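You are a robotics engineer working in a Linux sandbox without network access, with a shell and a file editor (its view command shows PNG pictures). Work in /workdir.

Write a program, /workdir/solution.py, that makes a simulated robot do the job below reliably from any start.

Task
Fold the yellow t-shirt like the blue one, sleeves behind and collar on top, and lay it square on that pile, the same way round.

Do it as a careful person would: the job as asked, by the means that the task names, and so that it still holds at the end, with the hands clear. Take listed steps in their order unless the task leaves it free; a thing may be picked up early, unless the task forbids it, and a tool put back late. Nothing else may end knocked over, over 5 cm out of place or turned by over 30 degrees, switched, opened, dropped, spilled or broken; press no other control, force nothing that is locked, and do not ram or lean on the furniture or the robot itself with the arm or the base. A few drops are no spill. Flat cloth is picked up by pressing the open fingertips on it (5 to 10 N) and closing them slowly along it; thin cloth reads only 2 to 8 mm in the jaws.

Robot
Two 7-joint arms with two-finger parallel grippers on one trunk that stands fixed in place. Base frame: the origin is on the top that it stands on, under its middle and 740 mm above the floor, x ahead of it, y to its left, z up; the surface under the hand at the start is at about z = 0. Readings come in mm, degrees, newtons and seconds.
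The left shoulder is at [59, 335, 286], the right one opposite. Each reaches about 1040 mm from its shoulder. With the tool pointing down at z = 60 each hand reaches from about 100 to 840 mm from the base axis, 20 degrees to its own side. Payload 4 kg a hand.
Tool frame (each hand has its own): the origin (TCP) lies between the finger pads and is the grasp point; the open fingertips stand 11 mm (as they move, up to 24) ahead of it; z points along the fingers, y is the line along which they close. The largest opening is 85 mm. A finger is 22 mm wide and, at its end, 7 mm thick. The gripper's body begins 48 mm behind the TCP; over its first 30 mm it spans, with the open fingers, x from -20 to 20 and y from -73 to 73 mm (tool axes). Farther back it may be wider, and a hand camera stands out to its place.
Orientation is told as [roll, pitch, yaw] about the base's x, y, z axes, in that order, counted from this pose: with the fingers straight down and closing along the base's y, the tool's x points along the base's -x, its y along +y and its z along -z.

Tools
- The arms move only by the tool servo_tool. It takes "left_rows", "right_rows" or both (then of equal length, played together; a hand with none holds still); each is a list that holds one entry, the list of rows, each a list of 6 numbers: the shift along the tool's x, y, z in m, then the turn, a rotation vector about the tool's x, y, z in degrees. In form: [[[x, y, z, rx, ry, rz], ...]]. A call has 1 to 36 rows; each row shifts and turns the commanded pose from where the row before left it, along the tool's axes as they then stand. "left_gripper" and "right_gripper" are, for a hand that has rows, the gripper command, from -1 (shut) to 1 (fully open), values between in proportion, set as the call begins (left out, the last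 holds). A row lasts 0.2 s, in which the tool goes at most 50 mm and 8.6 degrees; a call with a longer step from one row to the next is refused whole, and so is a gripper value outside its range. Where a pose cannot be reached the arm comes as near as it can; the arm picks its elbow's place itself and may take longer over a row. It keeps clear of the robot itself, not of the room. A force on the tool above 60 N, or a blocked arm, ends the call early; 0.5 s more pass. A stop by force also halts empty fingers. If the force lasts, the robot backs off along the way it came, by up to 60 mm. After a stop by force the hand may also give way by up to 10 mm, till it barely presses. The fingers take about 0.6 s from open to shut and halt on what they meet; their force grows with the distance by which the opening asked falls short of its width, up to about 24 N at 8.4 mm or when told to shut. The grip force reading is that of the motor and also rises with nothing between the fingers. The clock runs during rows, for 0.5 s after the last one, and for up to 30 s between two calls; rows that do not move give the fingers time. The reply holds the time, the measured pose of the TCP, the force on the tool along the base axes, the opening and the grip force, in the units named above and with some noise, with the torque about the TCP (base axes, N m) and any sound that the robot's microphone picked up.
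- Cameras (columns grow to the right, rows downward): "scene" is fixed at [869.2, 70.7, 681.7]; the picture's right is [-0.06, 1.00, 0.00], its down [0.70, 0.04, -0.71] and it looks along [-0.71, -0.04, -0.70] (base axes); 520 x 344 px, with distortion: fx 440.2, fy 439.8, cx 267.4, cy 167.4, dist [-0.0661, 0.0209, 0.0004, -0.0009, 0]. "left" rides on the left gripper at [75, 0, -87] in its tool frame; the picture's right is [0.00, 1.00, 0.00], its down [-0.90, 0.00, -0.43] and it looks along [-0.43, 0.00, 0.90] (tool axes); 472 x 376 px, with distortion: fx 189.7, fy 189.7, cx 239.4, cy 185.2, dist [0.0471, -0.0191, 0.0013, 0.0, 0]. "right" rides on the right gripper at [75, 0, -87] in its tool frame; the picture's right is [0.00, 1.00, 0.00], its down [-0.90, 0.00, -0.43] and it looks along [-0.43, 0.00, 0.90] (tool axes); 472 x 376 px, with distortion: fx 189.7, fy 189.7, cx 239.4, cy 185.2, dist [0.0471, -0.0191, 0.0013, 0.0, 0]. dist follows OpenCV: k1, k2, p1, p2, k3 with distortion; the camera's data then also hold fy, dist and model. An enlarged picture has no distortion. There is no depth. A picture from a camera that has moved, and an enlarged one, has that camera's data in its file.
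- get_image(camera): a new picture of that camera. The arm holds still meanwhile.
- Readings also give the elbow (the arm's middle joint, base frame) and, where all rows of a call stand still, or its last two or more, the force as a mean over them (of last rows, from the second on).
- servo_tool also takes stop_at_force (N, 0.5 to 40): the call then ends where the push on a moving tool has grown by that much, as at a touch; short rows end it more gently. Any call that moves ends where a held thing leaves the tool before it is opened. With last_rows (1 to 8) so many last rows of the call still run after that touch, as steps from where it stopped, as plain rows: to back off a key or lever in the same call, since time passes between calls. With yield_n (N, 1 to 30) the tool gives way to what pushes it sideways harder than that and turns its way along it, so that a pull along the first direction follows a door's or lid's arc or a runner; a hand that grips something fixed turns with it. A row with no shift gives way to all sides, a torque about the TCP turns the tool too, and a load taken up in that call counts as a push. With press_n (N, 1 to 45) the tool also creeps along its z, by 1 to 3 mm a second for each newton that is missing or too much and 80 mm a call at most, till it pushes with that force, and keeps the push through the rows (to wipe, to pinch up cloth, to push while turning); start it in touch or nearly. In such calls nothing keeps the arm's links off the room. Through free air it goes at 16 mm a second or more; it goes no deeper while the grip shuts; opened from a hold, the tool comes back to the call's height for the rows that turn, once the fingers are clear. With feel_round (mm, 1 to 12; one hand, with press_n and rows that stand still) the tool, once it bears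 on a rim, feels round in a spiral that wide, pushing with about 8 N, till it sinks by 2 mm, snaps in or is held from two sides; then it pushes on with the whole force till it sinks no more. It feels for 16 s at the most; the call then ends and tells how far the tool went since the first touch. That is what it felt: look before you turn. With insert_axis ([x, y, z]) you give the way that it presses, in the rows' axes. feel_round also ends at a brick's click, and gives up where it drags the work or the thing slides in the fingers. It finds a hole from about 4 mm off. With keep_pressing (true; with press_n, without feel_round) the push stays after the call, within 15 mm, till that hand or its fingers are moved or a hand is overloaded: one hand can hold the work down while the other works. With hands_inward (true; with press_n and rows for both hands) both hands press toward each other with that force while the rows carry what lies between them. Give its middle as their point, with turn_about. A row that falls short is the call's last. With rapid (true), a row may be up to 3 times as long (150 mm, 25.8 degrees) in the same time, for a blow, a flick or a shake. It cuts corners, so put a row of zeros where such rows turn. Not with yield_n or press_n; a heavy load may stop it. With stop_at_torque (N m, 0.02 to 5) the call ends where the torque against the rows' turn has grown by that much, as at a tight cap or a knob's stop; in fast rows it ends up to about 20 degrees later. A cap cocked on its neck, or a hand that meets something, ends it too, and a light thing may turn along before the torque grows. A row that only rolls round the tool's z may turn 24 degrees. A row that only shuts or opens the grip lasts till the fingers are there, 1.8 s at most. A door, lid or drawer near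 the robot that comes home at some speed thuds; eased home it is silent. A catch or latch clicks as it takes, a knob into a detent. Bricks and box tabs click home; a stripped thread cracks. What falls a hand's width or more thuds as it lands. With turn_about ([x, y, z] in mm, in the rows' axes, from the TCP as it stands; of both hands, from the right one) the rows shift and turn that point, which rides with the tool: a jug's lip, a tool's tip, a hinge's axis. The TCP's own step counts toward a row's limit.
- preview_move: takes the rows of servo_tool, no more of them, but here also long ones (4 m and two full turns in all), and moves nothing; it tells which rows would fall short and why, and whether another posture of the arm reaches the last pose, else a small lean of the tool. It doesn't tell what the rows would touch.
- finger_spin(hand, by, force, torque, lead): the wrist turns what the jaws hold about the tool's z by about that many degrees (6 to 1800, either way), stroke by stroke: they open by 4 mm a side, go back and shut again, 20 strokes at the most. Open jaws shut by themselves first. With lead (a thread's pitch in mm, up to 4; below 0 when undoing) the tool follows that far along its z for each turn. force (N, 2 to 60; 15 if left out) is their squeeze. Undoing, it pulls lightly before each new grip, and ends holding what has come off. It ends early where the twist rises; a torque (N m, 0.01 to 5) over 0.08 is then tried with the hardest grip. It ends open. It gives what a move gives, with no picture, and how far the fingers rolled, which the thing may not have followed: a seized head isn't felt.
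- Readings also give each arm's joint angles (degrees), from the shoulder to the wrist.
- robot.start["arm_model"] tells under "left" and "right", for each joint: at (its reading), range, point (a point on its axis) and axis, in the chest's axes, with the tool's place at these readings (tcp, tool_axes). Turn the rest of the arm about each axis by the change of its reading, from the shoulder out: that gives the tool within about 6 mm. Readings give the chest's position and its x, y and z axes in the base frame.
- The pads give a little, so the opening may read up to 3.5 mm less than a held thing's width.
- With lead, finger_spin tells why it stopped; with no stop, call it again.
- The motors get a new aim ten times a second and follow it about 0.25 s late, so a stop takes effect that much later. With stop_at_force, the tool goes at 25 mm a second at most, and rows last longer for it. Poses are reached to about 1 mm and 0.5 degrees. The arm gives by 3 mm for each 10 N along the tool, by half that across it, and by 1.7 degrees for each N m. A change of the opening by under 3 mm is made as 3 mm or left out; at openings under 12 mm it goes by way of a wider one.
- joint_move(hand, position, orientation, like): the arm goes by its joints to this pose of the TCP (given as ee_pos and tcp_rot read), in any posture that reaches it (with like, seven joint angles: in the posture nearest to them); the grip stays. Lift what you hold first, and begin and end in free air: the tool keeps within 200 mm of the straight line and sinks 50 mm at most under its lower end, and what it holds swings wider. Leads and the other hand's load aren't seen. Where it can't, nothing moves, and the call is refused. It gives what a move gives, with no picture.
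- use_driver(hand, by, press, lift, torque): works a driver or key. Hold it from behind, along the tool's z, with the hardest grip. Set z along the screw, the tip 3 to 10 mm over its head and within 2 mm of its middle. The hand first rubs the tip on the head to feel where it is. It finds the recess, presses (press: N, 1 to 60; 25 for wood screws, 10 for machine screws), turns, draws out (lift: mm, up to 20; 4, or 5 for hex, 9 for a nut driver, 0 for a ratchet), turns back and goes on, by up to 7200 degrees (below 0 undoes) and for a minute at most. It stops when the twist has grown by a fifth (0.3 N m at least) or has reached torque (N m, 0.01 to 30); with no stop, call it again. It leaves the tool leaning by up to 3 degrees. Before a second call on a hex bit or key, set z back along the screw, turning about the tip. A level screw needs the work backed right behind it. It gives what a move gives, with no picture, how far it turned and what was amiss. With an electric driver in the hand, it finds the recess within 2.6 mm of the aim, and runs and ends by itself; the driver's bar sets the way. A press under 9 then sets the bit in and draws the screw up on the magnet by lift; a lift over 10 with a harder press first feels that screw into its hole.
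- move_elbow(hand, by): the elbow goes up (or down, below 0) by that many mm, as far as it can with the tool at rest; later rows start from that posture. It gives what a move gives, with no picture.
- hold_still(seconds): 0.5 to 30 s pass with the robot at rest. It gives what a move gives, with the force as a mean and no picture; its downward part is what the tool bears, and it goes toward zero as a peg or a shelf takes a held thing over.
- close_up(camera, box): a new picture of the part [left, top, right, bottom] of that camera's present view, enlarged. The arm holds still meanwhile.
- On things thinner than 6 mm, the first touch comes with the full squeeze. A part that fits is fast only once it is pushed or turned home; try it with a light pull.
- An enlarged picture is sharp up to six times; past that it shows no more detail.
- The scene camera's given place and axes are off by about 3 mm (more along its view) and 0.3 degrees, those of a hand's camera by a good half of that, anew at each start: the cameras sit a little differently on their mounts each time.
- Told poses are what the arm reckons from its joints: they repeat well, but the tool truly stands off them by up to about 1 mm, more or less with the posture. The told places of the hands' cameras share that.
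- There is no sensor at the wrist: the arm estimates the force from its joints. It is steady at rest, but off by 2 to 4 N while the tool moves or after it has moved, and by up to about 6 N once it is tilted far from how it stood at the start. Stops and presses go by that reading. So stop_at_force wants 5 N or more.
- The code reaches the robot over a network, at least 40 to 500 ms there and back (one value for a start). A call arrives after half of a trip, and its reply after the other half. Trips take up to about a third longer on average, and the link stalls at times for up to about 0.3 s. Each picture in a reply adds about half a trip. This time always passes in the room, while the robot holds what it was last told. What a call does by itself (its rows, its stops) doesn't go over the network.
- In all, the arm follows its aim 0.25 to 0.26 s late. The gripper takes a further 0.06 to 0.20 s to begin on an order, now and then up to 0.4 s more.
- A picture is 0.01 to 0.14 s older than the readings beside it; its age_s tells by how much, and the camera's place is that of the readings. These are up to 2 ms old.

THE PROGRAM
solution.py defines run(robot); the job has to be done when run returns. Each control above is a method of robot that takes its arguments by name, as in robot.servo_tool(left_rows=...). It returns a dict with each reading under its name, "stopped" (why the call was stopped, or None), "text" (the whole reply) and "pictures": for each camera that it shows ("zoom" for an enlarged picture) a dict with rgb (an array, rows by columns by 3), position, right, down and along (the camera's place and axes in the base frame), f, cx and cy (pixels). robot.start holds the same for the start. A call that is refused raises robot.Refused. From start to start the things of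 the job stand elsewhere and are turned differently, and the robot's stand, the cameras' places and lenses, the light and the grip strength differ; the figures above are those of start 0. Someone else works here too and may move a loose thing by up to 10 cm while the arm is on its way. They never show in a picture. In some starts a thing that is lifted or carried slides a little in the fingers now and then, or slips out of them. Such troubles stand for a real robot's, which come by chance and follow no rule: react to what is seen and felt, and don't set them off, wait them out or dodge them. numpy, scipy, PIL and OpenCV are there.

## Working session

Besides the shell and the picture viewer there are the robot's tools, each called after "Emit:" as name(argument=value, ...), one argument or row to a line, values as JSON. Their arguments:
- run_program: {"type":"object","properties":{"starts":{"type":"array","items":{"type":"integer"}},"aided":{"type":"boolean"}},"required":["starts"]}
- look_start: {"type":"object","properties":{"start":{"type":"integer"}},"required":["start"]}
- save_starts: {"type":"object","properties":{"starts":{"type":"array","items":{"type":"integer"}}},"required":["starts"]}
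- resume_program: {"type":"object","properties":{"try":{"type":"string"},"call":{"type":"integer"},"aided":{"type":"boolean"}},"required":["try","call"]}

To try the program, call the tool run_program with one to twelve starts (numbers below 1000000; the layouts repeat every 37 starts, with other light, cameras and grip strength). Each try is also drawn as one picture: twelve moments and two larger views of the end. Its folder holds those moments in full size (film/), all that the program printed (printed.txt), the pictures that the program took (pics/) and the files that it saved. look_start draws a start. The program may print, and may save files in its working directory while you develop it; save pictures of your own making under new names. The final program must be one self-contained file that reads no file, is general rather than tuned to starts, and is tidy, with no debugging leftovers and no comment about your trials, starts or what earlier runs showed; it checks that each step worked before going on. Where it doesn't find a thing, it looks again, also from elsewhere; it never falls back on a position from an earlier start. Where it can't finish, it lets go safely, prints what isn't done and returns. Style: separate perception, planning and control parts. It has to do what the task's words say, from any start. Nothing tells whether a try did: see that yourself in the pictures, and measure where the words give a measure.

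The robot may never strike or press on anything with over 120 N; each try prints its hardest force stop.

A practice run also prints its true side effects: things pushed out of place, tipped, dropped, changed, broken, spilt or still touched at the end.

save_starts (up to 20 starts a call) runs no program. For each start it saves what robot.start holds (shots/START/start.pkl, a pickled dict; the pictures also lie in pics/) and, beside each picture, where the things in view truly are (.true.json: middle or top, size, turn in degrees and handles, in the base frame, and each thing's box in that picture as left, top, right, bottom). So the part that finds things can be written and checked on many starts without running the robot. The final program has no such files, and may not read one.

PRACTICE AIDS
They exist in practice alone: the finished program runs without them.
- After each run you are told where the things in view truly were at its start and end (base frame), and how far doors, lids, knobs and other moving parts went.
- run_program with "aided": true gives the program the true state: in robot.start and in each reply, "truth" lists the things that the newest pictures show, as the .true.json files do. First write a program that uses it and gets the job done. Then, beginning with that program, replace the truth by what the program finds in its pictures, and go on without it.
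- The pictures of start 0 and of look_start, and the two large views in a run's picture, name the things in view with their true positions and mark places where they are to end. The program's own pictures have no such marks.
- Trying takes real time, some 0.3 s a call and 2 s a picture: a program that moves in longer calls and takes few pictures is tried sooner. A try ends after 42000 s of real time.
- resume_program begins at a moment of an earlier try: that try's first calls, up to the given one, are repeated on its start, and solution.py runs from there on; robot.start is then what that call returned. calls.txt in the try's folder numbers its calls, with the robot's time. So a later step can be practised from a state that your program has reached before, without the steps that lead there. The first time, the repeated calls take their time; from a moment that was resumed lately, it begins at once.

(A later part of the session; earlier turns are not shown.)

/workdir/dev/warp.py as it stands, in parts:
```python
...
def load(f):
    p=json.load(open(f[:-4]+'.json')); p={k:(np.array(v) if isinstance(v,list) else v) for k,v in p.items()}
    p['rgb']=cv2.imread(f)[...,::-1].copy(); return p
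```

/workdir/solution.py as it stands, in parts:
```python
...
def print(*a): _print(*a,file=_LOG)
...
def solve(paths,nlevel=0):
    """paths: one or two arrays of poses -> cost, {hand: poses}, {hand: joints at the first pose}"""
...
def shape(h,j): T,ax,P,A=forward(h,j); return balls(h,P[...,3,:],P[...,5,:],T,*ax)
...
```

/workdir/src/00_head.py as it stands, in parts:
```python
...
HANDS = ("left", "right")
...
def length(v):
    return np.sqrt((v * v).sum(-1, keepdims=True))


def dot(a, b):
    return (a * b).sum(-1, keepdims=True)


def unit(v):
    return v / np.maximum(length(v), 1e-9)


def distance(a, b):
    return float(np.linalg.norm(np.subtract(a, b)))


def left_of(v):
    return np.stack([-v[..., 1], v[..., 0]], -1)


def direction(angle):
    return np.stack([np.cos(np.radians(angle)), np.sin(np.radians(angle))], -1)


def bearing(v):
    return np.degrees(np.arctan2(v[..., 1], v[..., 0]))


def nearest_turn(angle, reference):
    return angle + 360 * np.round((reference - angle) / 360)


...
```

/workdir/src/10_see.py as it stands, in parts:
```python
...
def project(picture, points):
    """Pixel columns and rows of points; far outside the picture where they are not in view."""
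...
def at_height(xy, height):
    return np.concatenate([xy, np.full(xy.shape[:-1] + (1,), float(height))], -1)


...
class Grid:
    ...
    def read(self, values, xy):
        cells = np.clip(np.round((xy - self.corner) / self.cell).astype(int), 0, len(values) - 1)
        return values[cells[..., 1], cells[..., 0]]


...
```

View /workdir/tmp/m.jpg

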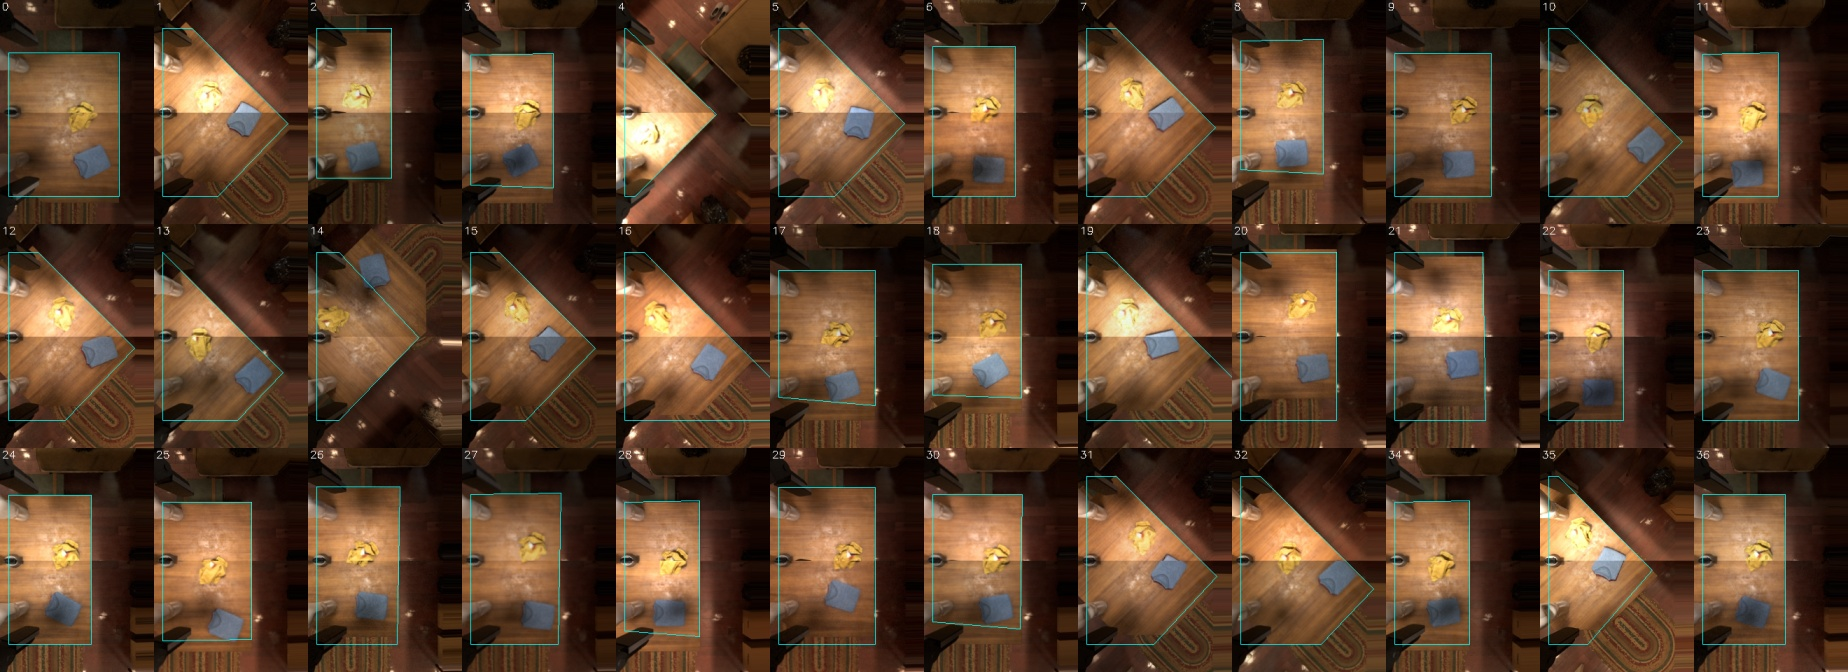

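```bash
cd /workdir; python3 - <<'EOF'
import pickle,glob,json,numpy as np
M=[]
for n in range(37):
    s=pickle.load(open(f'shots/{n}/start.pkl','rb'))
    from scipy.spatial.transform import Rotation as R
    Rm=R.from_euler('xyz',s['left_tcp_rot'],degrees=True).as_matrix()@np.diag([-1,1,-1.]); p=s['pictures']['left']
    feet=[t['foot_top_z'] for f in glob.glob(f'shots/{n}/pics/*.true.json') for t in json.load(open(f))['things'] if 'blue' in t['name']]
    M.append([*s['chest position'],*(Rm.T@(np.array(p['position'])-s['left_ee_pos'])),*(Rm.T@p['along']),p['f'],p['cx'],p['cy'],*s['pictures']['scene']['position'],feet[0][1] if feet else 42])
M=np.array(M); np.set_printoptions(precision=2,suppress=True,linewidth=200); print(M.min(0));print(M.max(0)); print(s.keys(), p.keys())
EOF
cat > src/20_arm.py <<'EOF'


# ================================================================ planning: what the arms can do
# A pose is (x, y, z of the fingertips, heading of the hand's camera, lean toward x, lean toward y).

SHOULDER = {"left": np.array([59.0, 335.0, 286.0]), "right": np.array([59.0, -335.0, 286.0])}
UPPER_ARM, FOREARM, HAND, FINGER = 421.0, 314.0, 310.0, 24.0
JOINT_LOW = np.array([-175, -126, -175, 2, -175, -117, -175.0])
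JOINT_HIGH = np.array([175, 126, 175, 145, 175, 117, 175.0])
JOINT_MARGIN = np.array([30, 20, 30, 7, 30, 14, 25.0])
JOINT_SIGN = {"left": np.array([-1, 1, 1, 1, 1, 1, 1.0]), "right": np.array([1, 1, -1, 1, -1, 1, -1.0])}
ELBOW_SWIVELS = np.array([-50, -25, 0, 25, 50.0])
PARK = {"left": np.array([380, 520, 300, 0, 0, 0.0]), "right": np.array([380, -520, 300, 0, 0, 0.0])}
# An arm is a chain of balls from the shoulder to the fingers; the slack covers the model's error.
BALL_RADIUS = np.array([52, 50, 50, 50, 46, 46, 46, 46, 46, 46, 42, 34, 22, 22, 16.0])
BALL_SLACK = np.array([8, 15, 22, 30, 25, 20, 12, 6, 5, 4, 3, 3, 3, 3, 3.0])
FEASIBLE = 9.0  # highest cost of a plan that is carried out
UP = np.array([0, 0, 1.0])


def tool_axes(pose):
    lean = np.radians(pose[..., 4:6])
    angle, toward, heading = length(lean), unit(lean), direction(pose[..., 3])
    share = dot(heading, toward)
    z = np.concatenate([toward * np.sin(angle), -np.cos(angle)], -1)
    x = np.concatenate([heading + toward * share * (np.cos(angle) - 1), share * np.sin(angle)], -1)
    return x, np.cross(z, x), z


def azimuth(hand, pose):
    return bearing(pose[..., :2] - SHOULDER[hand][:2])


def elbow_and_wrist(hand, pose, swivel=0.0):
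    wrist = pose[..., :3] - tool_axes(pose)[2] * (HAND + FINGER)
    out = unit(wrist - SHOULDER[hand])
    span = np.clip(length(wrist - SHOULDER[hand]), 120, UPPER_ARM + FOREARM - 1)
    up = unit(UP - out * out[..., 2:])
    up = up * np.cos(np.radians(swivel)) + np.cross(out, up) * np.sin(np.radians(swivel))
    ahead = (UPPER_ARM ** 2 - FOREARM ** 2 + span ** 2) / (2 * span)
    return SHOULDER[hand] + out * ahead + up * np.sqrt(np.maximum(UPPER_ARM ** 2 - ahead ** 2, 0)), wrist


def strain(hand, pose):
    """How far a pose lies outside the arm's easy range of stretch and wrist bend."""
    elbow, wrist = elbow_and_wrist(hand, pose)
    span = length(wrist - SHOULDER[hand])[..., 0]
    bend = np.degrees(np.arccos(np.clip(dot(unit(wrist - elbow), tool_axes(pose)[2])[..., 0], -1, 1)))
    return (np.maximum(span - 712, 0) + np.maximum(280 - span, 0) + 3 * np.maximum(bend - 102, 0)
            + 5 * np.maximum(length(pose[..., 4:6])[..., 0] - 62, 0))


def lean_into_reach(hand, poses, level):
    """The poses with the least lean added that brings them in reach, and a cost for each.

    Poses marked level only lean about the line of closing, so that both fingers meet the table.
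    """
    outward, heading = unit(poses[:, :2] - SHOULDER[hand][:2]), direction(poses[:, 3])
    toward = np.where(level[:, None], heading * np.where(dot(heading, outward) < 0, -1, 1), outward)
    leans = np.arange(-40, 61, 2.0)
    options = np.repeat(poses[:, None], len(leans), 1)
    options[..., 4:6] += toward[:, None] * leans[:, None]
    strains = strain(hand, options)
    rows, best = np.arange(len(poses)), np.argmin(strains + 0.1 * abs(leans), -1)
    return options[rows, best], 0.3 * strains[rows, best] + (leans[best] / np.where(level, 18, 30)) ** 2


def joints_for(hand, pose, swivel=0.0):
    def turn(a, b, axis):
        return np.degrees(np.arctan2(dot(np.cross(a, b), axis), dot(a, b)))

    elbow, wrist = elbow_and_wrist(hand, pose, swivel)
    _, y, z = tool_axes(pose)
    upper, fore = unit(elbow - SHOULDER[hand]), unit(wrist - elbow)
    axis4, axis2, axis6 = unit(np.cross(upper, fore)), unit(np.cross(UP, upper)), unit(np.cross(fore, z))
    axis2 = axis2 * np.where(dot(axis2, axis4) < 0, -1, 1)
    axis6 = axis6 * np.where(dot(axis6, axis4) < -0.3, -1, 1)
    return np.concatenate([turn(np.array([0, 1.0, 0]), axis2, UP), turn(UP, upper, axis2), turn(axis2, axis4, upper),
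                           turn(upper, fore, axis4), turn(axis4, axis6, fore), turn(fore, z, axis6),
                           turn(axis6, -y, z)], -1)


def forward(hand, joints):
    """Fingertip point, tool axes, and a point and the axis of each joint."""
    cos, sin = np.cos(np.radians(joints))[..., None], np.sin(np.radians(joints))[..., None]
    x, y, z = (np.zeros(joints.shape[:-1] + (3,)) + axis for axis in np.eye(3))
    point, points, axes = x * 0 + SHOULDER[hand], [], []
    for i in range(7):
        point = point + z * {3: UPPER_ARM, 5: FOREARM}.get(i, 0)
        points.append(point)
        axes.append(y if i % 2 else z)
        c, s = cos[..., i, :], sin[..., i, :]
        if i % 2:
            z, x = z * c + x * s, x * c - z * s
        else:
            x, y = x * c + y * s, y * c - x * s
    return point + z * (HAND + FINGER), (-x, -y, z), np.stack(points, -2), np.stack(axes, -2)


def follow(hand, joints, poses):
    """The joint angles along the poses when the arm follows them with the least joint motion."""
    course = []
    for pose in np.moveaxis(poses, -2, 0):
        goal = tool_axes(pose)
        for _ in range(2):
            tip, tool, points, axes = forward(hand, joints)
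            error = np.concatenate([(pose[..., :3] - tip) / 1000, sum(map(np.cross, tool, goal)) / 2], -1)
            effect = np.concatenate([np.cross(axes, (tip[..., None, :] - points) / 1000), axes], -1)
            damped = np.swapaxes(effect, -1, -2) @ effect + 1e-4 * np.eye(6)
            joints = joints + np.degrees(effect @ np.linalg.solve(damped, error[..., None]))[..., 0]
        course.append(joints)
    return np.stack(course, -2)


def balls(hand, joints):
    tip, (x, y, z), points, _ = forward(hand, joints)
    shoulder, elbow, wrist = SHOULDER[hand], points[..., 3, :], points[..., 5, :]
    quarters = (0.25, 0.5, 0.75, 1)
    return np.stack([shoulder + (elbow - shoulder) * q for q in quarters] + [elbow + (wrist - elbow) * q for q in quarters]
                    + [wrist + z * 80, wrist + z * 150, wrist + z * 215, tip - z * 125 + x * 75,
                       tip - z * 75 + y * 40, tip - z * 75 - y * 40, tip - z * 20], -2)


def crowding(gap, wanted):
    return 4 * np.maximum(1 - gap / wanted, 0) ** 2 + 0.3 * np.maximum(-gap, 0)


def room_cost(arm):
    """How close an arm comes to the trunk, the arms' feet and the table."""
    cost = crowding(length(arm[..., :2])[..., 0] - BALL_RADIUS - 25, BALL_SLACK + 15).max(-1)
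    for shoulder in SHOULDER.values():
        offset = arm[..., 8:, :] - shoulder
        offset[..., 2] = np.maximum(offset[..., 2] - 20, 0)
        cost = cost + crowding(length(offset)[..., 0] - BALL_RADIUS[8:] - 50, 20).max(-1)
    return cost + crowding(arm[..., :14, 2] - BALL_RADIUS[:14] * 0.8, np.repeat([120, 8], 7)).max(-1)


def pair_cost(arm, other):
    """How close two arms come to each other."""
    gap = length(arm[..., :, None, :] - other[..., None, :, :])[..., 0] - BALL_RADIUS[:, None] - BALL_RADIUS
    return crowding(gap, BALL_SLACK[:, None] + BALL_SLACK + 8).max((-1, -2))


def joint_cost(joints):
    return crowding(np.minimum(joints - JOINT_LOW, JOINT_HIGH - joints), JOINT_MARGIN).max(-1)


@dataclass
class Plan:
    """Poses for each hand that takes part, and the joint angles to begin with."""
    cost: float
    poses: dict
    joints: dict


def postures(hand, track, level, steps, joints=None):
    """The ways for one arm to follow a track: poses, first joint angles, balls and costs at each step."""
    poses, costs = [], []
    swivels = ELBOW_SWIVELS if joints is None else np.zeros(1)
    for flip in (0, 180) if joints is None else (0,):
        turned = track + (0, 0, 0, flip, 0, 0)
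        if joints is None:
            twist = turned[:, 3] - np.unwrap(azimuth(hand, turned), period=360)
            turned[:, 3] -= 360 * np.round((twist.max() + twist.min()) / 720)
        turned, cost = lean_into_reach(hand, turned, level)
        poses += [turned] * len(swivels)
        costs += list((cost.max() + cost.mean()) / 2 + (swivels / 80) ** 2)
    poses = np.array(poses)
    before = np.minimum(steps.astype(int), len(track) - 2)
    share = (steps - before)[:, None]
    first = joints_for(hand, poses[:, 0], np.tile(swivels, 2)[:, None]) if joints is None else joints[None]
    course = follow(hand, first, poses[:, before] * (1 - share) + poses[:, before + 1] * share)
    arm = balls(hand, course)
    jumps = abs(np.diff(course, axis=1, prepend=course[:, :1])).max(-1)
    cost = (room_cost(arm) + joint_cost(course) + 0.5 * crowding(abs(course[..., 5]), 15)
            + 0.1 * np.maximum(jumps - 25, 0) + np.array(costs)[:, None])
    return poses, course[:, 0], arm, cost


def plan_tracks(tracks, level, joints=None):
    """The best hands and postures for one or two tracks of poses.

    With joints, a dict by hand in the order of the tracks, the arms go on from where they are.
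    """
    strides = np.diff(tracks, axis=1)
    counts = np.maximum(length(strides[..., :3]) / 70, length(strides[..., 3:]) / 16).max(0)[:, 0].astype(int) + 1
    steps = np.concatenate([[0]] + [i + np.arange(1, n + 1) / n for i, n in enumerate(counts)])
    orders = [tuple(joints)] if joints else [HANDS, HANDS[::-1]] if len(tracks) == 2 else [("left",), ("right",)]
    plans = []
    for hands in orders:
        ways = [postures(hand, track, level, steps, joints and joints[hand]) for hand, track in zip(hands, tracks)]
        cost = ways[0][3]
        if len(hands) == 2:
            cost = cost[:, None] + ways[1][3]
            worst = np.nan_to_num(cost.max(-1), nan=1e6)
            i, k = np.nonzero(worst < worst.min() + 12)
            cost[i, k] += pair_cost(ways[0][2][i], ways[1][2][k])
            cost[worst >= worst.min() + 12] += 12
        cost = np.nan_to_num(cost.max(-1), nan=1e6)
        best = np.unravel_index(cost.argmin(), cost.shape)
        plans.append(Plan(float(cost[best]), {h: way[0][i] for h, way, i in zip(hands, ways, best)},
                          {h: way[1][i] for h, way, i in zip(hands, ways, best)}))
    return min(plans, key=lambda plan: plan.cost)


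def viewpoints(target, away):
    """Hands and poses, the best first, that see the target point from above and from so far away."""
    found = []
    for hand in HANDS:
        outward = unit(target[:2] - SHOULDER[hand][:2])
        twist, lean, side = (a.ravel() for a in np.meshgrid((-90, -45, 0, 45, 90), np.arange(-30, 46, 3), (-12, 0, 12)))
        poses = np.zeros((len(lean), 6))
        poses[:, 3] = bearing(outward) + twist
        poses[:, 4:] = outward * lean[:, None] + left_of(outward) * side[:, None]
        x, _, z = tool_axes(poses)
        sight = unit(z - 0.1 * x)
        poses[:, :3] = target - sight * away - x * 75 + z * (87 + FINGER)
        joints = joints_for(hand, poses)
        arm = balls(hand, joints)
        other = HANDS[hand == "left"]
        cost = (np.degrees(np.arccos(-sight[:, 2])) / 6 + abs(twist) / 90 + 0.3 * strain(hand, poses) + room_cost(arm)
                + joint_cost(joints) + pair_cost(arm, balls(other, joints_for(other, PARK[other]))))
        found.append((np.nanmin(cost), hand, poses[np.nanargmin(cost)]))
    return [(hand, pose) for _, hand, pose in sorted(found, key=lambda entry: entry[0])]
EOF
cat > src/40_arms.py <<'EOF'


# ================================================================ control: the arms

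TOOL_AT_REST = np.diag([-1.0, 1.0, -1.0])


class Stuck(Exception):
    """A move that could not be made."""


def tool_frame(pose):
    """The TCP's place and the tool's rotation matrix."""
    axes = np.stack(tool_axes(pose), -1)
    return pose[:3] - axes[:, 2] * FINGER, axes


class Arms:
    """Moves the hands by poses and keeps the last readings."""

    def __init__(self, robot):
        self.robot, self.reply = robot, robot.start
        self.aim = {hand: self.pose(hand) for hand in HANDS}

    def call(self, tool, **arguments):
        self.reply = getattr(self.robot, tool)(**arguments)
        return self.reply["stopped"]

    def joints(self, hand):
        return np.array(self.reply[hand + "_joint angles"]) * JOINT_SIGN[hand]

    def width(self, hand):
        return self.reply[hand + "_width"]

    def force(self, hand):
        return np.array(self.reply[hand + "_ft_force"])

    def pose(self, hand, heading=0.0):
        """The measured pose, its heading counted within half a turn of the given one."""
        axes = Rotation.from_euler("xyz", self.reply[hand + "_tcp_rot"], degrees=True).as_matrix() @ TOOL_AT_REST
        lean = unit(axes[:2, 2]) * np.degrees(np.arccos(np.clip(-axes[2, 2], -1, 1)))
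        upright = Rotation.from_rotvec([-lean[1], lean[0], 0], degrees=True).apply(axes[:, 0])
        tip = np.array(self.reply[hand + "_ee_pos"]) + axes[:, 2] * FINGER
        return np.array([*tip, nearest_turn(bearing(upright), heading), *lean])

    def glide(self, poses, stride=45.0, opening=None, **options):
        """Lead the hands together through their poses, by at most stride per row. Tells what stopped them."""
        hands = list(poses)
        corners = np.array([[self.aim[hand], *poses[hand]] for hand in hands])
        legs = np.diff(corners, axis=1)
        turn = 7.0 if options else 13.0
        counts = np.maximum(length(legs[..., :3]) / stride, length(legs[..., 3:]) / turn).max(0)[:, 0]
        course = np.concatenate([corners[:, :1]] + [
            corners[:, i, None] + legs[:, i, None] * (np.arange(1, n + 1) / n)[:, None]
            for i, n in enumerate(np.maximum(np.ceil(counts), 1).astype(int))], 1)
        for first in range(0, course.shape[1] - 1, 36):
            arguments = dict(options) or {"rapid": True}
            for hand, part in zip(hands, course[:, first:first + 37]):
                frames = [tool_frame(pose) for pose in part]
                arguments[hand + "_rows"] = [[
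                    [*(axes.T @ (next_place - place) / 1000).tolist(),
                     *Rotation.from_matrix(axes.T @ next_axes).as_rotvec(degrees=True).tolist()]
                    for (place, axes), (next_place, next_axes) in zip(frames, frames[1:])]]
                if opening is not None:
                    arguments[hand + "_gripper"] = opening / 42.5 - 1
            stopped = self.call("servo_tool", **arguments)
            for hand, part in zip(hands, course[:, first:first + 37]):
                measured = self.pose(hand, part[-1, 3])
                astray = distance(measured[:3], part[-1, :3]) > 12
                stopped = stopped or ("fell short" if astray and not options else None)
                self.aim[hand] = measured if stopped or "press_n" in options else part[-1]
            if stopped:
                return stopped
        return None

    def swing(self, hand, pose, joints):
        """Move one arm by its joints. Tells whether it arrived."""
        place, axes = tool_frame(pose)
        if abs(joints - self.joints(hand)).max() > 8 or distance(self.aim[hand][:3], pose[:3]) > 3:
            orientation = Rotation.from_matrix(axes @ TOOL_AT_REST).as_euler("xyz", degrees=True)
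            try:
                self.call("joint_move", hand=hand, position=place.tolist(), orientation=orientation.tolist(),
                          like=(joints * JOINT_SIGN[hand]).tolist())
            except self.robot.Refused:
                return False
            self.aim[hand] = self.pose(hand)
        self.aim[hand][3] = nearest_turn(self.aim[hand][3], pose[3])
        return distance(self.aim[hand][:3], pose[:3]) < 10

    def travel(self, poses, joints=()):
        """Bring the hands to their poses one after the other; a hand without one is parked."""
        poses = {**PARK, **poses}
        goal = {hand: joints[hand] if hand in joints else joints_for(hand, poses[hand]) for hand in HANDS}
        share = np.linspace(0, 1, 12)[1:, None]
        swept = {hand: balls(hand, self.joints(hand) * (1 - share) + goal[hand] * share) for hand in HANDS}

        def risk(order):
            one, other = order
            return max(pair_cost(swept[one], balls(other, self.joints(other))).max(),
                       pair_cost(swept[other], balls(one, goal[one])).max())

        order = min((HANDS, HANDS[::-1]), key=risk)
        if risk(order) < 3 and all(self.swing(hand, poses[hand], goal[hand]) for hand in order):
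            return
        for hands in (order, order[::-1]):
            for hand in (*hands, hands[0]):
                self.swing(hand, PARK[hand], joints_for(hand, PARK[hand]))
            if all(self.swing(hand, poses[hand], goal[hand]) for hand in hands):
                return
        raise Stuck("the arms found no way to their next places")

    def picture(self, camera):
        picture = self.robot.get_image(camera=camera)["pictures"][camera]
        return picture if camera == "scene" else dict(picture, free_rows=0.545 * len(picture["rgb"]))

    def close_up(self, hand, points):
        """An enlarged picture, by the hand's camera, of the part that holds these points."""
        whole = self.picture(hand)
        size = np.array(whole["rgb"].shape[1::-1])
        pixels = np.clip(np.stack(project(whole, points), -1), 0, size)
        extent = size * np.clip((np.ptp(pixels, axis=0) / size).max(), 0.2, 1)
        corner = np.clip((pixels.min(0) + pixels.max(0) - extent) / 2, 0, size - extent)
        box = [int(v) for v in (*corner, *(corner + extent))]
        part = self.robot.close_up(camera=hand, box=box)["pictures"]["zoom"]
        rows = len(part["rgb"])
        return dict(part, free_rows=min(rows, (whole["free_rows"] - corner[1]) / extent[1] * rows))

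    def look_down(self, centre, radius, height=0.0, choice=0):
        """An enlarged picture of a disc from above; choice 1 takes it with the second best hand."""
        hand, pose = viewpoints(np.array([*centre, height]), max(2.15 * radius, 430))[choice]
        self.travel({hand: pose})
        return self.close_up(hand, at_height(centre + radius * direction(np.arange(0, 360, 20)), height))
EOF
cat > dev/tail.py <<'EOF'


# ---------------- development only: logging and recording
import time as _t, pickle as _pk
_LOG=open('log.txt','w',buffering=1)
def log(*a): print(*a,file=_LOG)
_np=[0]
def _thing(truth,n): return next((t for t in truth or [] if n in t['name']),None)
class _Spy:
    def __init__(s,r): s._r=r; s.n=0; s.start=r.start; s.Refused=r.Refused; s.truth=r.start.get('truth')
    def __getattr__(s,name):
        f=getattr(s._r,name)
        def g(**k):
            t=_t.time()
            try: o=f(**k)
            except s.Refused as e: log('  REFUSED',name,k.get('hand'),str(e)[:160]); raise
            s.n+=1
            if o.get('truth'): s.truth=o['truth']
            if name in('get_image','close_up'):
                y=_thing(o.get('truth'),'yellow'); b=_thing(o.get('truth'),'blue')
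                if name=='get_image': log('#',s.n,'pic',k['camera'],y and {q:y[q] for q in('top_z','lies_open','own_corners','neck')},b and (b['centre'],b['yaw']))
            elif 'left_ee_pos' in o:
                hs=[h for h in HANDS if h+'_rows' in k or k.get('hand')==h]
                log('#',s.n,name[:5],'%.0fs'%(_t.time()-t),'t',o['clock'],'STOP '+str(o['stopped'])[:60] if o['stopped'] else '',*[f"{h[0]}{np.round(o[h+'_ee_pos']).astype(int).tolist()} F{o[h+'_ft_force']} w{o[h+'_width']}" for h in hs])
            return o
        return g
def keep(name,obj):
    _np[0]+=1; _pk.dump(obj,open('k%02d_%s.pkl'%(_np[0],name),'wb'))
_run=run
def run(robot):
    global SPY
    SPY=_Spy(robot); t=_t.time()
    try: _run(SPY)
    finally: log('END real %.0f s'%(_t.time()-t))
EOF
cat > dev/g1.py <<'EOF'

def run(robot):
    a=Arms(robot)
    a.travel({h:np.array([310,s*170,540,0,20,0.]) for h,s in zip(HANDS,(1,-1))})
    P=[a.picture(h) for h in HANDS]; T=robot.truth
    Z=[a.close_up(h,np.array([[100,-500,0],[100,500,0],[700,-500,0],[700,500,0.]])) for h in HANDS[:1]]
    keep('survey',dict(P=P,Z=Z,S=robot.start['pictures']['scene']))
    y=_thing(T,'yellow') or _thing(robot.start['truth'],'yellow')
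    p=a.look_down(np.array(y['centre'][:2]),190); keep('heap',dict(p=p,truth=robot.truth))
    b=_thing(robot.truth,'blue') or _thing(T,'blue') or _thing(robot.start['truth'],'blue') or dict(centre=[-140,510])
    p=a.look_down(np.array(b['centre'][:2],float),190,42); keep('pile',dict(p=p,truth=robot.truth))
EOF
cat src/00_head.py src/10_see.py src/20_arm.py src/40_arms.py dev/g1.py dev/tail.py > solution.py
python3 - <<'EOF'
exec(''.join(open('/workdir/src/'+f).read() for f in('00_head.py','10_see.py','20_arm.py')))
np.set_printoptions(precision=0,suppress=True)
for t in ([450,0,0],[250,0,0],[120,-120,0],[650,230,42],[-140,510,42],[350,400,42]):
    for D in(430,600): print(t,D,viewpoints(np.array(t,float),D))
print(joints_for('left',PARK['left']))
EOF
```

```text
[   -0.3     -0.2    285.5     74.3     -0.8    -87.4     -0.43    -0.       0.9    189.7    239.4    185.2   -268.5  -1098.1    559.8     42.  ]
[   0.2     0.3   286.     75.9     0.7   -86.8    -0.43    0.      0.9   189.7   239.4   185.2  1207.9   500.7  1422.3    42.  ]
dict_keys(['stopped', 'text', 'clock', 'left_ee_pos', 'left_tcp_rot', 'left_ft_force', 'left_moment', 'left_width', 'left_grasp_force', 'left_joint angles', 'left_elbow', 'right_ee_pos', 'right_tcp_rot', 'right_ft_force', 'right_moment', 'right_width', 'right_grasp_force', 'right_joint angles', 'right_elbow', 'chest position', 'chest axes', 'pictures', 'arm_model']) dict_keys(['position', 'right', 'down', 'along', 'f', 'cx', 'cy', 'fy', 'dist', 'model', 'age_s', 'rgb'])
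[450, 0, 0] 430 [('left', array([401.,  42., 312., -41.,   5.,  -4.])), ('right', array([401., -42., 312.,  41.,   5.,   4.]))]
[450, 0, 0] 600 [('left', array([381.,  59., 478., -41.,   7.,  -6.])), ('right', array([381., -59., 478.,  41.,   7.,   6.]))]
[250, 0, 0] 430 [('left', array([218.,  57., 312., -60.,   3.,  -5.])), ('right', array([218., -57., 312.,  60.,   3.,   5.]))]
[250, 0, 0] 600 [('left', array([205.,  79., 478., -60.,   4.,  -8.])), ('right', array([205., -79., 478.,  60.,   4.,   8.]))]
[120, -120, 0] 430 [('left', array([111., -55., 312., -82.,   1.,  -6.])), ('right', array([ 102., -183.,  312.,   74.,    2.,    6.]))]
[120, -120, 0] 600 [('left', array([108., -30., 478., -82.,   1.,  -9.])), ('right', array([  88., -232.,  472.,   74.,    3.,   12.]))]
[650, 230, 42] 430 [('left', array([586., 241., 354., -10.,   6.,  -1.])), ('right', array([557., 141., 333.,  44.,  13.,  12.]))]
[650, 230, 42] 600 [('left', array([512., 255., 508., -10.,  15.,  -3.])), ('right', array([497.,  84., 480.,  44.,  17.,  17.]))]
[-140, 510, 42] 430 [('left', array([-91., 467., 354., 139.,  -5.,   4.])), ('right', array([-165.,  342.,  312.,  103.,    6.,   26.]))]
[-140, 510, 42] 600 [('right', array([-181.,  261.,  458.,  103.,    5.,   29.])), ('left', array([-34., 417., 508., 139., -11.,  10.]))]
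[350, 400, 42] 430 [('left', array([286., 386., 354.,  13.,   6.,   1.])), ('right', array([308., 295., 340.,  68.,   6.,  14.]))]
[350, 400, 42] 600 [('right', array([281., 225., 490.,  68.,   8.,  20.])), ('left', array([189., 364., 500.,  13.,  18.,   4.]))]
[30.  9.  0. 94.  0. 77. 30.]
```

```bash
cd /workdir; python3 - <<'EOF'
s=open('src/20_arm.py').read()
s=s.replace("""        found.append((np.nanmin(cost), hand, poses[np.nanargmin(cost)]))""","""        found.append((np.nanmin(cost) + distance(target[:2], SHOULDER[hand][:2]) / 150, hand, poses[np.nanargmin(cost)]))""")
open('src/20_arm.py','w').write(s)
EOF
cat src/00_head.py src/10_see.py src/20_arm.py src/40_arms.py dev/g1.py dev/tail.py > solution.py
```

```text
(no output)
```

Emit:
run_program(
  starts=[1110,1111,1112,1113,1114,1115,1117,1120,1124,1129,1142,1145],
  aided=true,
)

```text
start 1110: the program ran to its end; ended at 32 s after 13 calls; force stops 0; side effects: none; picture: runs/016_start1110/film.png
truly, at the start (base frame, mm): yellow t-shirt middle [473.0, 36.0, 31.0], its own corners (two of the hem, then the upper outer ends) [[505.0, 40.0, 2.0], [478.0, 53.0, 1.0], [419.0, 128.0, 1.0], [476.0, -69.0, 2.0]], the middle of its top edge [427.0, 11.0, 2.0], 21% lying open; folded blue t-shirt middle [540.0, 350.0, 31.0], turned 64.0 degrees; folded red t-shirt middle [536.0, 356.0, 10.0], turned 61.0 degrees
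truly, at the end (base frame, mm): yellow t-shirt middle [473.0, 36.0, 31.0], its own corners (two of the hem, then the upper outer ends) [[505.0, 40.0, 2.0], [478.0, 53.0, 1.0], [419.0, 128.0, 1.0], [476.0, -69.0, 2.0]], the middle of its top edge [427.0, 11.0, 2.0], 21% lying open; folded blue t-shirt middle [540.0, 350.0, 31.0], turned 64.0 degrees; folded red t-shirt middle [536.0, 356.0, 10.0], turned 61.0 degrees

start 1111: the program ran to its end; ended at 37 s after 14 calls; force stops 0; side effects: none; picture: runs/016_start1111/film.png
truly, at the start (base frame, mm): yellow t-shirt middle [290.0, -111.0, 31.0], its own corners (two of the hem, then the upper outer ends) [[322.0, -117.0, 2.0], [300.0, -96.0, 1.0], [271.0, -6.0, 1.0], [258.0, -211.0, 2.0]], the middle of its top edge [239.0, -119.0, 2.0], 21% lying open; folded blue t-shirt middle [532.0, 50.0, 31.0], turned 31.0 degrees; folded red t-shirt middle [535.0, 63.0, 10.0], turned 29.0 degrees
truly, at the end (base frame, mm): yellow t-shirt middle [290.0, -111.0, 31.0], its own corners (two of the hem, then the upper outer ends) [[322.0, -117.0, 2.0], [300.0, -96.0, 1.0], [271.0, -6.0, 1.0], [258.0, -211.0, 2.0]], the middle of its top edge [239.0, -119.0, 2.0], 21% lying open; folded blue t-shirt middle [532.0, 50.0, 31.0], turned 31.0 degrees; folded red t-shirt middle [535.0, 63.0, 10.0], turned 29.0 degrees

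start 1112: the program ran to its end; ended at 33 s after 14 calls; force stops 0; side effects: none; picture: runs/016_start1112/film.png
truly, at the start (base frame, mm): yellow t-shirt middle [257.0, -110.0, 31.0], its own corners (two of the hem, then the upper outer ends) [[281.0, -89.0, 2.0], [252.0, -93.0, 1.0], [162.0, -61.0, 1.0], [316.0, -197.0, 2.0]], the middle of its top edge [231.0, -155.0, 2.0], 21% lying open
truly, at the end (base frame, mm): yellow t-shirt middle [257.0, -110.0, 31.0], its own corners (two of the hem, then the upper outer ends) [[281.0, -89.0, 2.0], [252.0, -93.0, 1.0], [162.0, -61.0, 1.0], [316.0, -197.0, 2.0]], the middle of its top edge [231.0, -155.0, 2.0], 21% lying open; folded blue t-shirt middle [285.0, 308.0, 31.0], turned 75.0 degrees; folded red t-shirt middle [278.0, 319.0, 10.0], turned 72.0 degrees

start 1113: the program ran to its end; ended at 33 s after 13 calls; force stops 0; side effects: none; picture: runs/016_start1113/film.png
truly, at the start (base frame, mm): yellow t-shirt middle [360.0, 15.0, 31.0], its own corners (two of the hem, then the upper outer ends) [[392.0, 18.0, 2.0], [366.0, 32.0, 1.0], [312.0, 110.0, 1.0], [357.0, -89.0, 2.0]], the middle of its top edge [313.0, -7.0, 2.0], 21% lying open; folded blue t-shirt middle [313.0, 337.0, 31.0], turned 64.0 degrees; folded red t-shirt middle [309.0, 344.0, 10.0], turned 61.0 degrees
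truly, at the end (base frame, mm): yellow t-shirt middle [360.0, 15.0, 31.0], its own corners (two of the hem, then the upper outer ends) [[392.0, 18.0, 2.0], [366.0, 32.0, 1.0], [312.0, 110.0, 1.0], [357.0, -89.0, 2.0]], the middle of its top edge [313.0, -7.0, 2.0], 21% lying open; folded blue t-shirt middle [313.0, 337.0, 31.0], turned 64.0 degrees; folded red t-shirt middle [309.0, 344.0, 10.0], turned 61.0 degrees

start 1114: the program ran to its end; ended at 36 s after 13 calls; force stops 0; side effects: none; picture: runs/016_start1114/film.png
truly, at the start (base frame, mm): yellow t-shirt middle [124.0, 154.0, 31.0], its own corners (two of the hem, then the upper outer ends) [[147.0, 176.0, 2.0], [118.0, 170.0, 1.0], [27.0, 196.0, 1.0], [189.0, 71.0, 2.0]], the middle of its top edge [102.0, 107.0, 2.0], 21% lying open
truly, at the end (base frame, mm): yellow t-shirt middle [124.0, 154.0, 31.0], its own corners (two of the hem, then the upper outer ends) [[147.0, 176.0, 2.0], [118.0, 170.0, 1.0], [27.0, 196.0, 1.0], [189.0, 71.0, 2.0]], the middle of its top edge [102.0, 107.0, 2.0], 21% lying open; folded blue t-shirt middle [-119.0, 492.0, 31.0], turned 146.0 degrees; folded red t-shirt middle [-128.0, 482.0, 10.0], turned 144.0 degrees

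start 1115: the program ran to its end; ended at 33 s after 14 calls; force stops 0; side effects: none; picture: runs/016_start1115/film.png
truly, at the start (base frame, mm): yellow t-shirt middle [272.0, -130.0, 31.0], its own corners (two of the hem, then the upper outer ends) [[302.0, -141.0, 2.0], [284.0, -117.0, 1.0], [270.0, -23.0, 1.0], [223.0, -222.0, 2.0]], the middle of its top edge [219.0, -129.0, 2.0], 21% lying open; folded blue t-shirt middle [521.0, 77.0, 31.0], turned 14.0 degrees; folded red t-shirt middle [525.0, 84.0, 10.0], turned 12.0 degrees
truly, at the end (base frame, mm): yellow t-shirt middle [272.0, -130.0, 31.0], its own corners (two of the hem, then the upper outer ends) [[302.0, -141.0, 2.0], [284.0, -117.0, 1.0], [270.0, -23.0, 1.0], [223.0, -222.0, 2.0]], the middle of its top edge [219.0, -129.0, 2.0], 21% lying open; folded blue t-shirt middle [521.0, 77.0, 31.0], turned 14.0 degrees; folded red t-shirt middle [525.0, 84.0, 10.0], turned 12.0 degrees

start 1117: the program ran to its end; ended at 34 s after 14 calls; force stops 0; side effects: none; picture: runs/016_start1117/film.png
truly, at the start (base frame, mm): yellow t-shirt middle [288.0, -134.0, 31.0], its own corners (two of the hem, then the upper outer ends) [[309.0, -159.0, 2.0], [305.0, -129.0, 1.0], [336.0, -40.0, 1.0], [201.0, -194.0, 2.0]], the middle of its top edge [242.0, -109.0, 2.0], 21% lying open; folded blue t-shirt middle [518.0, 11.0, 31.0], turned 54.0 degrees; folded red t-shirt middle [509.0, 21.0, 10.0], turned 51.0 degrees
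truly, at the end (base frame, mm): yellow t-shirt middle [288.0, -134.0, 31.0], its own corners (two of the hem, then the upper outer ends) [[309.0, -159.0, 2.0], [305.0, -129.0, 1.0], [336.0, -40.0, 1.0], [201.0, -194.0, 2.0]], the middle of its top edge [242.0, -109.0, 2.0], 21% lying open; folded blue t-shirt middle [518.0, 11.0, 31.0], turned 54.0 degrees; folded red t-shirt middle [509.0, 21.0, 10.0], turned 51.0 degrees

start 1120: the program ran to its end; ended at 35 s after 14 calls; force stops 0; side effects: none; picture: runs/016_start1120/film.png
truly, at the start (base frame, mm): yellow t-shirt middle [262.0, -13.0, 31.0], its own corners (two of the hem, then the upper outer ends) [[293.0, -24.0, 2.0], [274.0, 0.0, 1.0], [258.0, 93.0, 1.0], [216.0, -107.0, 2.0]], the middle of its top edge [210.0, -13.0, 2.0], 21% lying open; folded blue t-shirt middle [639.0, 234.0, 31.0], turned 45.0 degrees; folded red t-shirt middle [637.0, 247.0, 10.0], turned 43.0 degrees
truly, at the end (base frame, mm): yellow t-shirt middle [262.0, -13.0, 31.0], its own corners (two of the hem, then the upper outer ends) [[293.0, -24.0, 2.0], [274.0, 0.0, 1.0], [258.0, 93.0, 1.0], [216.0, -107.0, 2.0]], the middle of its top edge [210.0, -13.0, 2.0], 21% lying open; folded blue t-shirt middle [639.0, 234.0, 31.0], turned 45.0 degrees; folded red t-shirt middle [637.0, 247.0, 10.0], turned 43.0 degrees

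start 1124: the program ran to its end; ended at 30 s after 13 calls; force stops 0; side effects: none; picture: runs/016_start1124/film.png
truly, at the start (base frame, mm): yellow t-shirt middle [80.0, -134.0, 31.0], its own corners (two of the hem, then the upper outer ends) [[61.0, -160.0, 2.0], [89.0, -149.0, 1.0], [183.0, -162.0, 1.0], [5.0, -61.0, 2.0]], the middle of its top edge [96.0, -84.0, 2.0], 21% lying open; folded blue t-shirt middle [372.0, -454.0, 31.0], turned -16.0 degrees; folded red t-shirt middle [384.0, -449.0, 10.0], turned -18.0 degrees
truly, at the end (base frame, mm): yellow t-shirt middle [80.0, -134.0, 31.0], its own corners (two of the hem, then the upper outer ends) [[61.0, -160.0, 2.0], [89.0, -149.0, 1.0], [183.0, -162.0, 1.0], [5.0, -61.0, 2.0]], the middle of its top edge [96.0, -84.0, 2.0], 21% lying open; folded blue t-shirt middle [372.0, -454.0, 31.0], turned -16.0 degrees; folded red t-shirt middle [384.0, -449.0, 10.0], turned -18.0 degrees

start 1129: the program ran to its end; ended at 31 s after 14 calls; force stops 0; side effects: none; picture: runs/016_start1129/film.png
truly, at the start (base frame, mm): yellow t-shirt middle [245.0, -158.0, 31.0], its own corners (two of the hem, then the upper outer ends) [[275.0, -169.0, 2.0], [257.0, -145.0, 1.0], [242.0, -52.0, 1.0], [197.0, -251.0, 2.0]], the middle of its top edge [192.0, -157.0, 2.0], 21% lying open; folded blue t-shirt middle [482.0, 48.0, 31.0], turned 74.0 degrees; folded red t-shirt middle [477.0, 61.0, 10.0], turned 72.0 degrees
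truly, at the end (base frame, mm): yellow t-shirt middle [245.0, -158.0, 31.0], its own corners (two of the hem, then the upper outer ends) [[275.0, -169.0, 2.0], [257.0, -145.0, 1.0], [242.0, -52.0, 1.0], [197.0, -251.0, 2.0]], the middle of its top edge [192.0, -157.0, 2.0], 21% lying open; folded blue t-shirt middle [482.0, 48.0, 31.0], turned 74.0 degrees; folded red t-shirt middle [477.0, 61.0, 10.0], turned 72.0 degrees

start 1142: the program ran to its end; ended at 39 s after 14 calls; force stops 0; side effects: none; picture: runs/016_start1142/film.png
truly, at the start (base frame, mm): yellow t-shirt middle [300.0, -19.0, 31.0], its own corners (two of the hem, then the upper outer ends) [[331.0, -28.0, 2.0], [311.0, -6.0, 1.0], [291.0, 87.0, 1.0], [257.0, -115.0, 2.0]], the middle of its top edge [248.0, -21.0, 2.0], 21% lying open; folded blue t-shirt middle [632.0, 125.0, 31.0], turned 45.0 degrees; folded red t-shirt middle [631.0, 139.0, 10.0], turned 42.0 degrees
truly, at the end (base frame, mm): yellow t-shirt middle [300.0, -19.0, 31.0], its own corners (two of the hem, then the upper outer ends) [[331.0, -28.0, 2.0], [311.0, -6.0, 1.0], [291.0, 87.0, 1.0], [257.0, -115.0, 2.0]], the middle of its top edge [248.0, -21.0, 2.0], 21% lying open; folded blue t-shirt middle [632.0, 125.0, 31.0], turned 45.0 degrees; folded red t-shirt middle [631.0, 139.0, 10.0], turned 42.0 degrees

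start 1145: the program ran to its end; ended at 34 s after 14 calls; force stops 0; side effects: none; picture: runs/016_start1145/film.png
truly, at the start (base frame, mm): yellow t-shirt middle [187.0, -191.0, 31.0], its own corners (two of the hem, then the upper outer ends) [[215.0, -208.0, 2.0], [202.0, -181.0, 1.0], [205.0, -86.0, 1.0], [123.0, -274.0, 2.0]], the middle of its top edge [136.0, -181.0, 2.0], 21% lying open; folded blue t-shirt middle [384.0, 24.0, 31.0], turned 24.0 degrees; folded red t-shirt middle [386.0, 33.0, 10.0], turned 21.0 degrees
truly, at the end (base frame, mm): yellow t-shirt middle [187.0, -191.0, 31.0], its own corners (two of the hem, then the upper outer ends) [[215.0, -208.0, 2.0], [202.0, -181.0, 1.0], [205.0, -86.0, 1.0], [123.0, -274.0, 2.0]], the middle of its top edge [136.0, -181.0, 2.0], 21% lying open; folded blue t-shirt middle [384.0, 24.0, 31.0], turned 24.0 degrees; folded red t-shirt middle [386.0, 33.0, 10.0], turned 21.0 degrees
```

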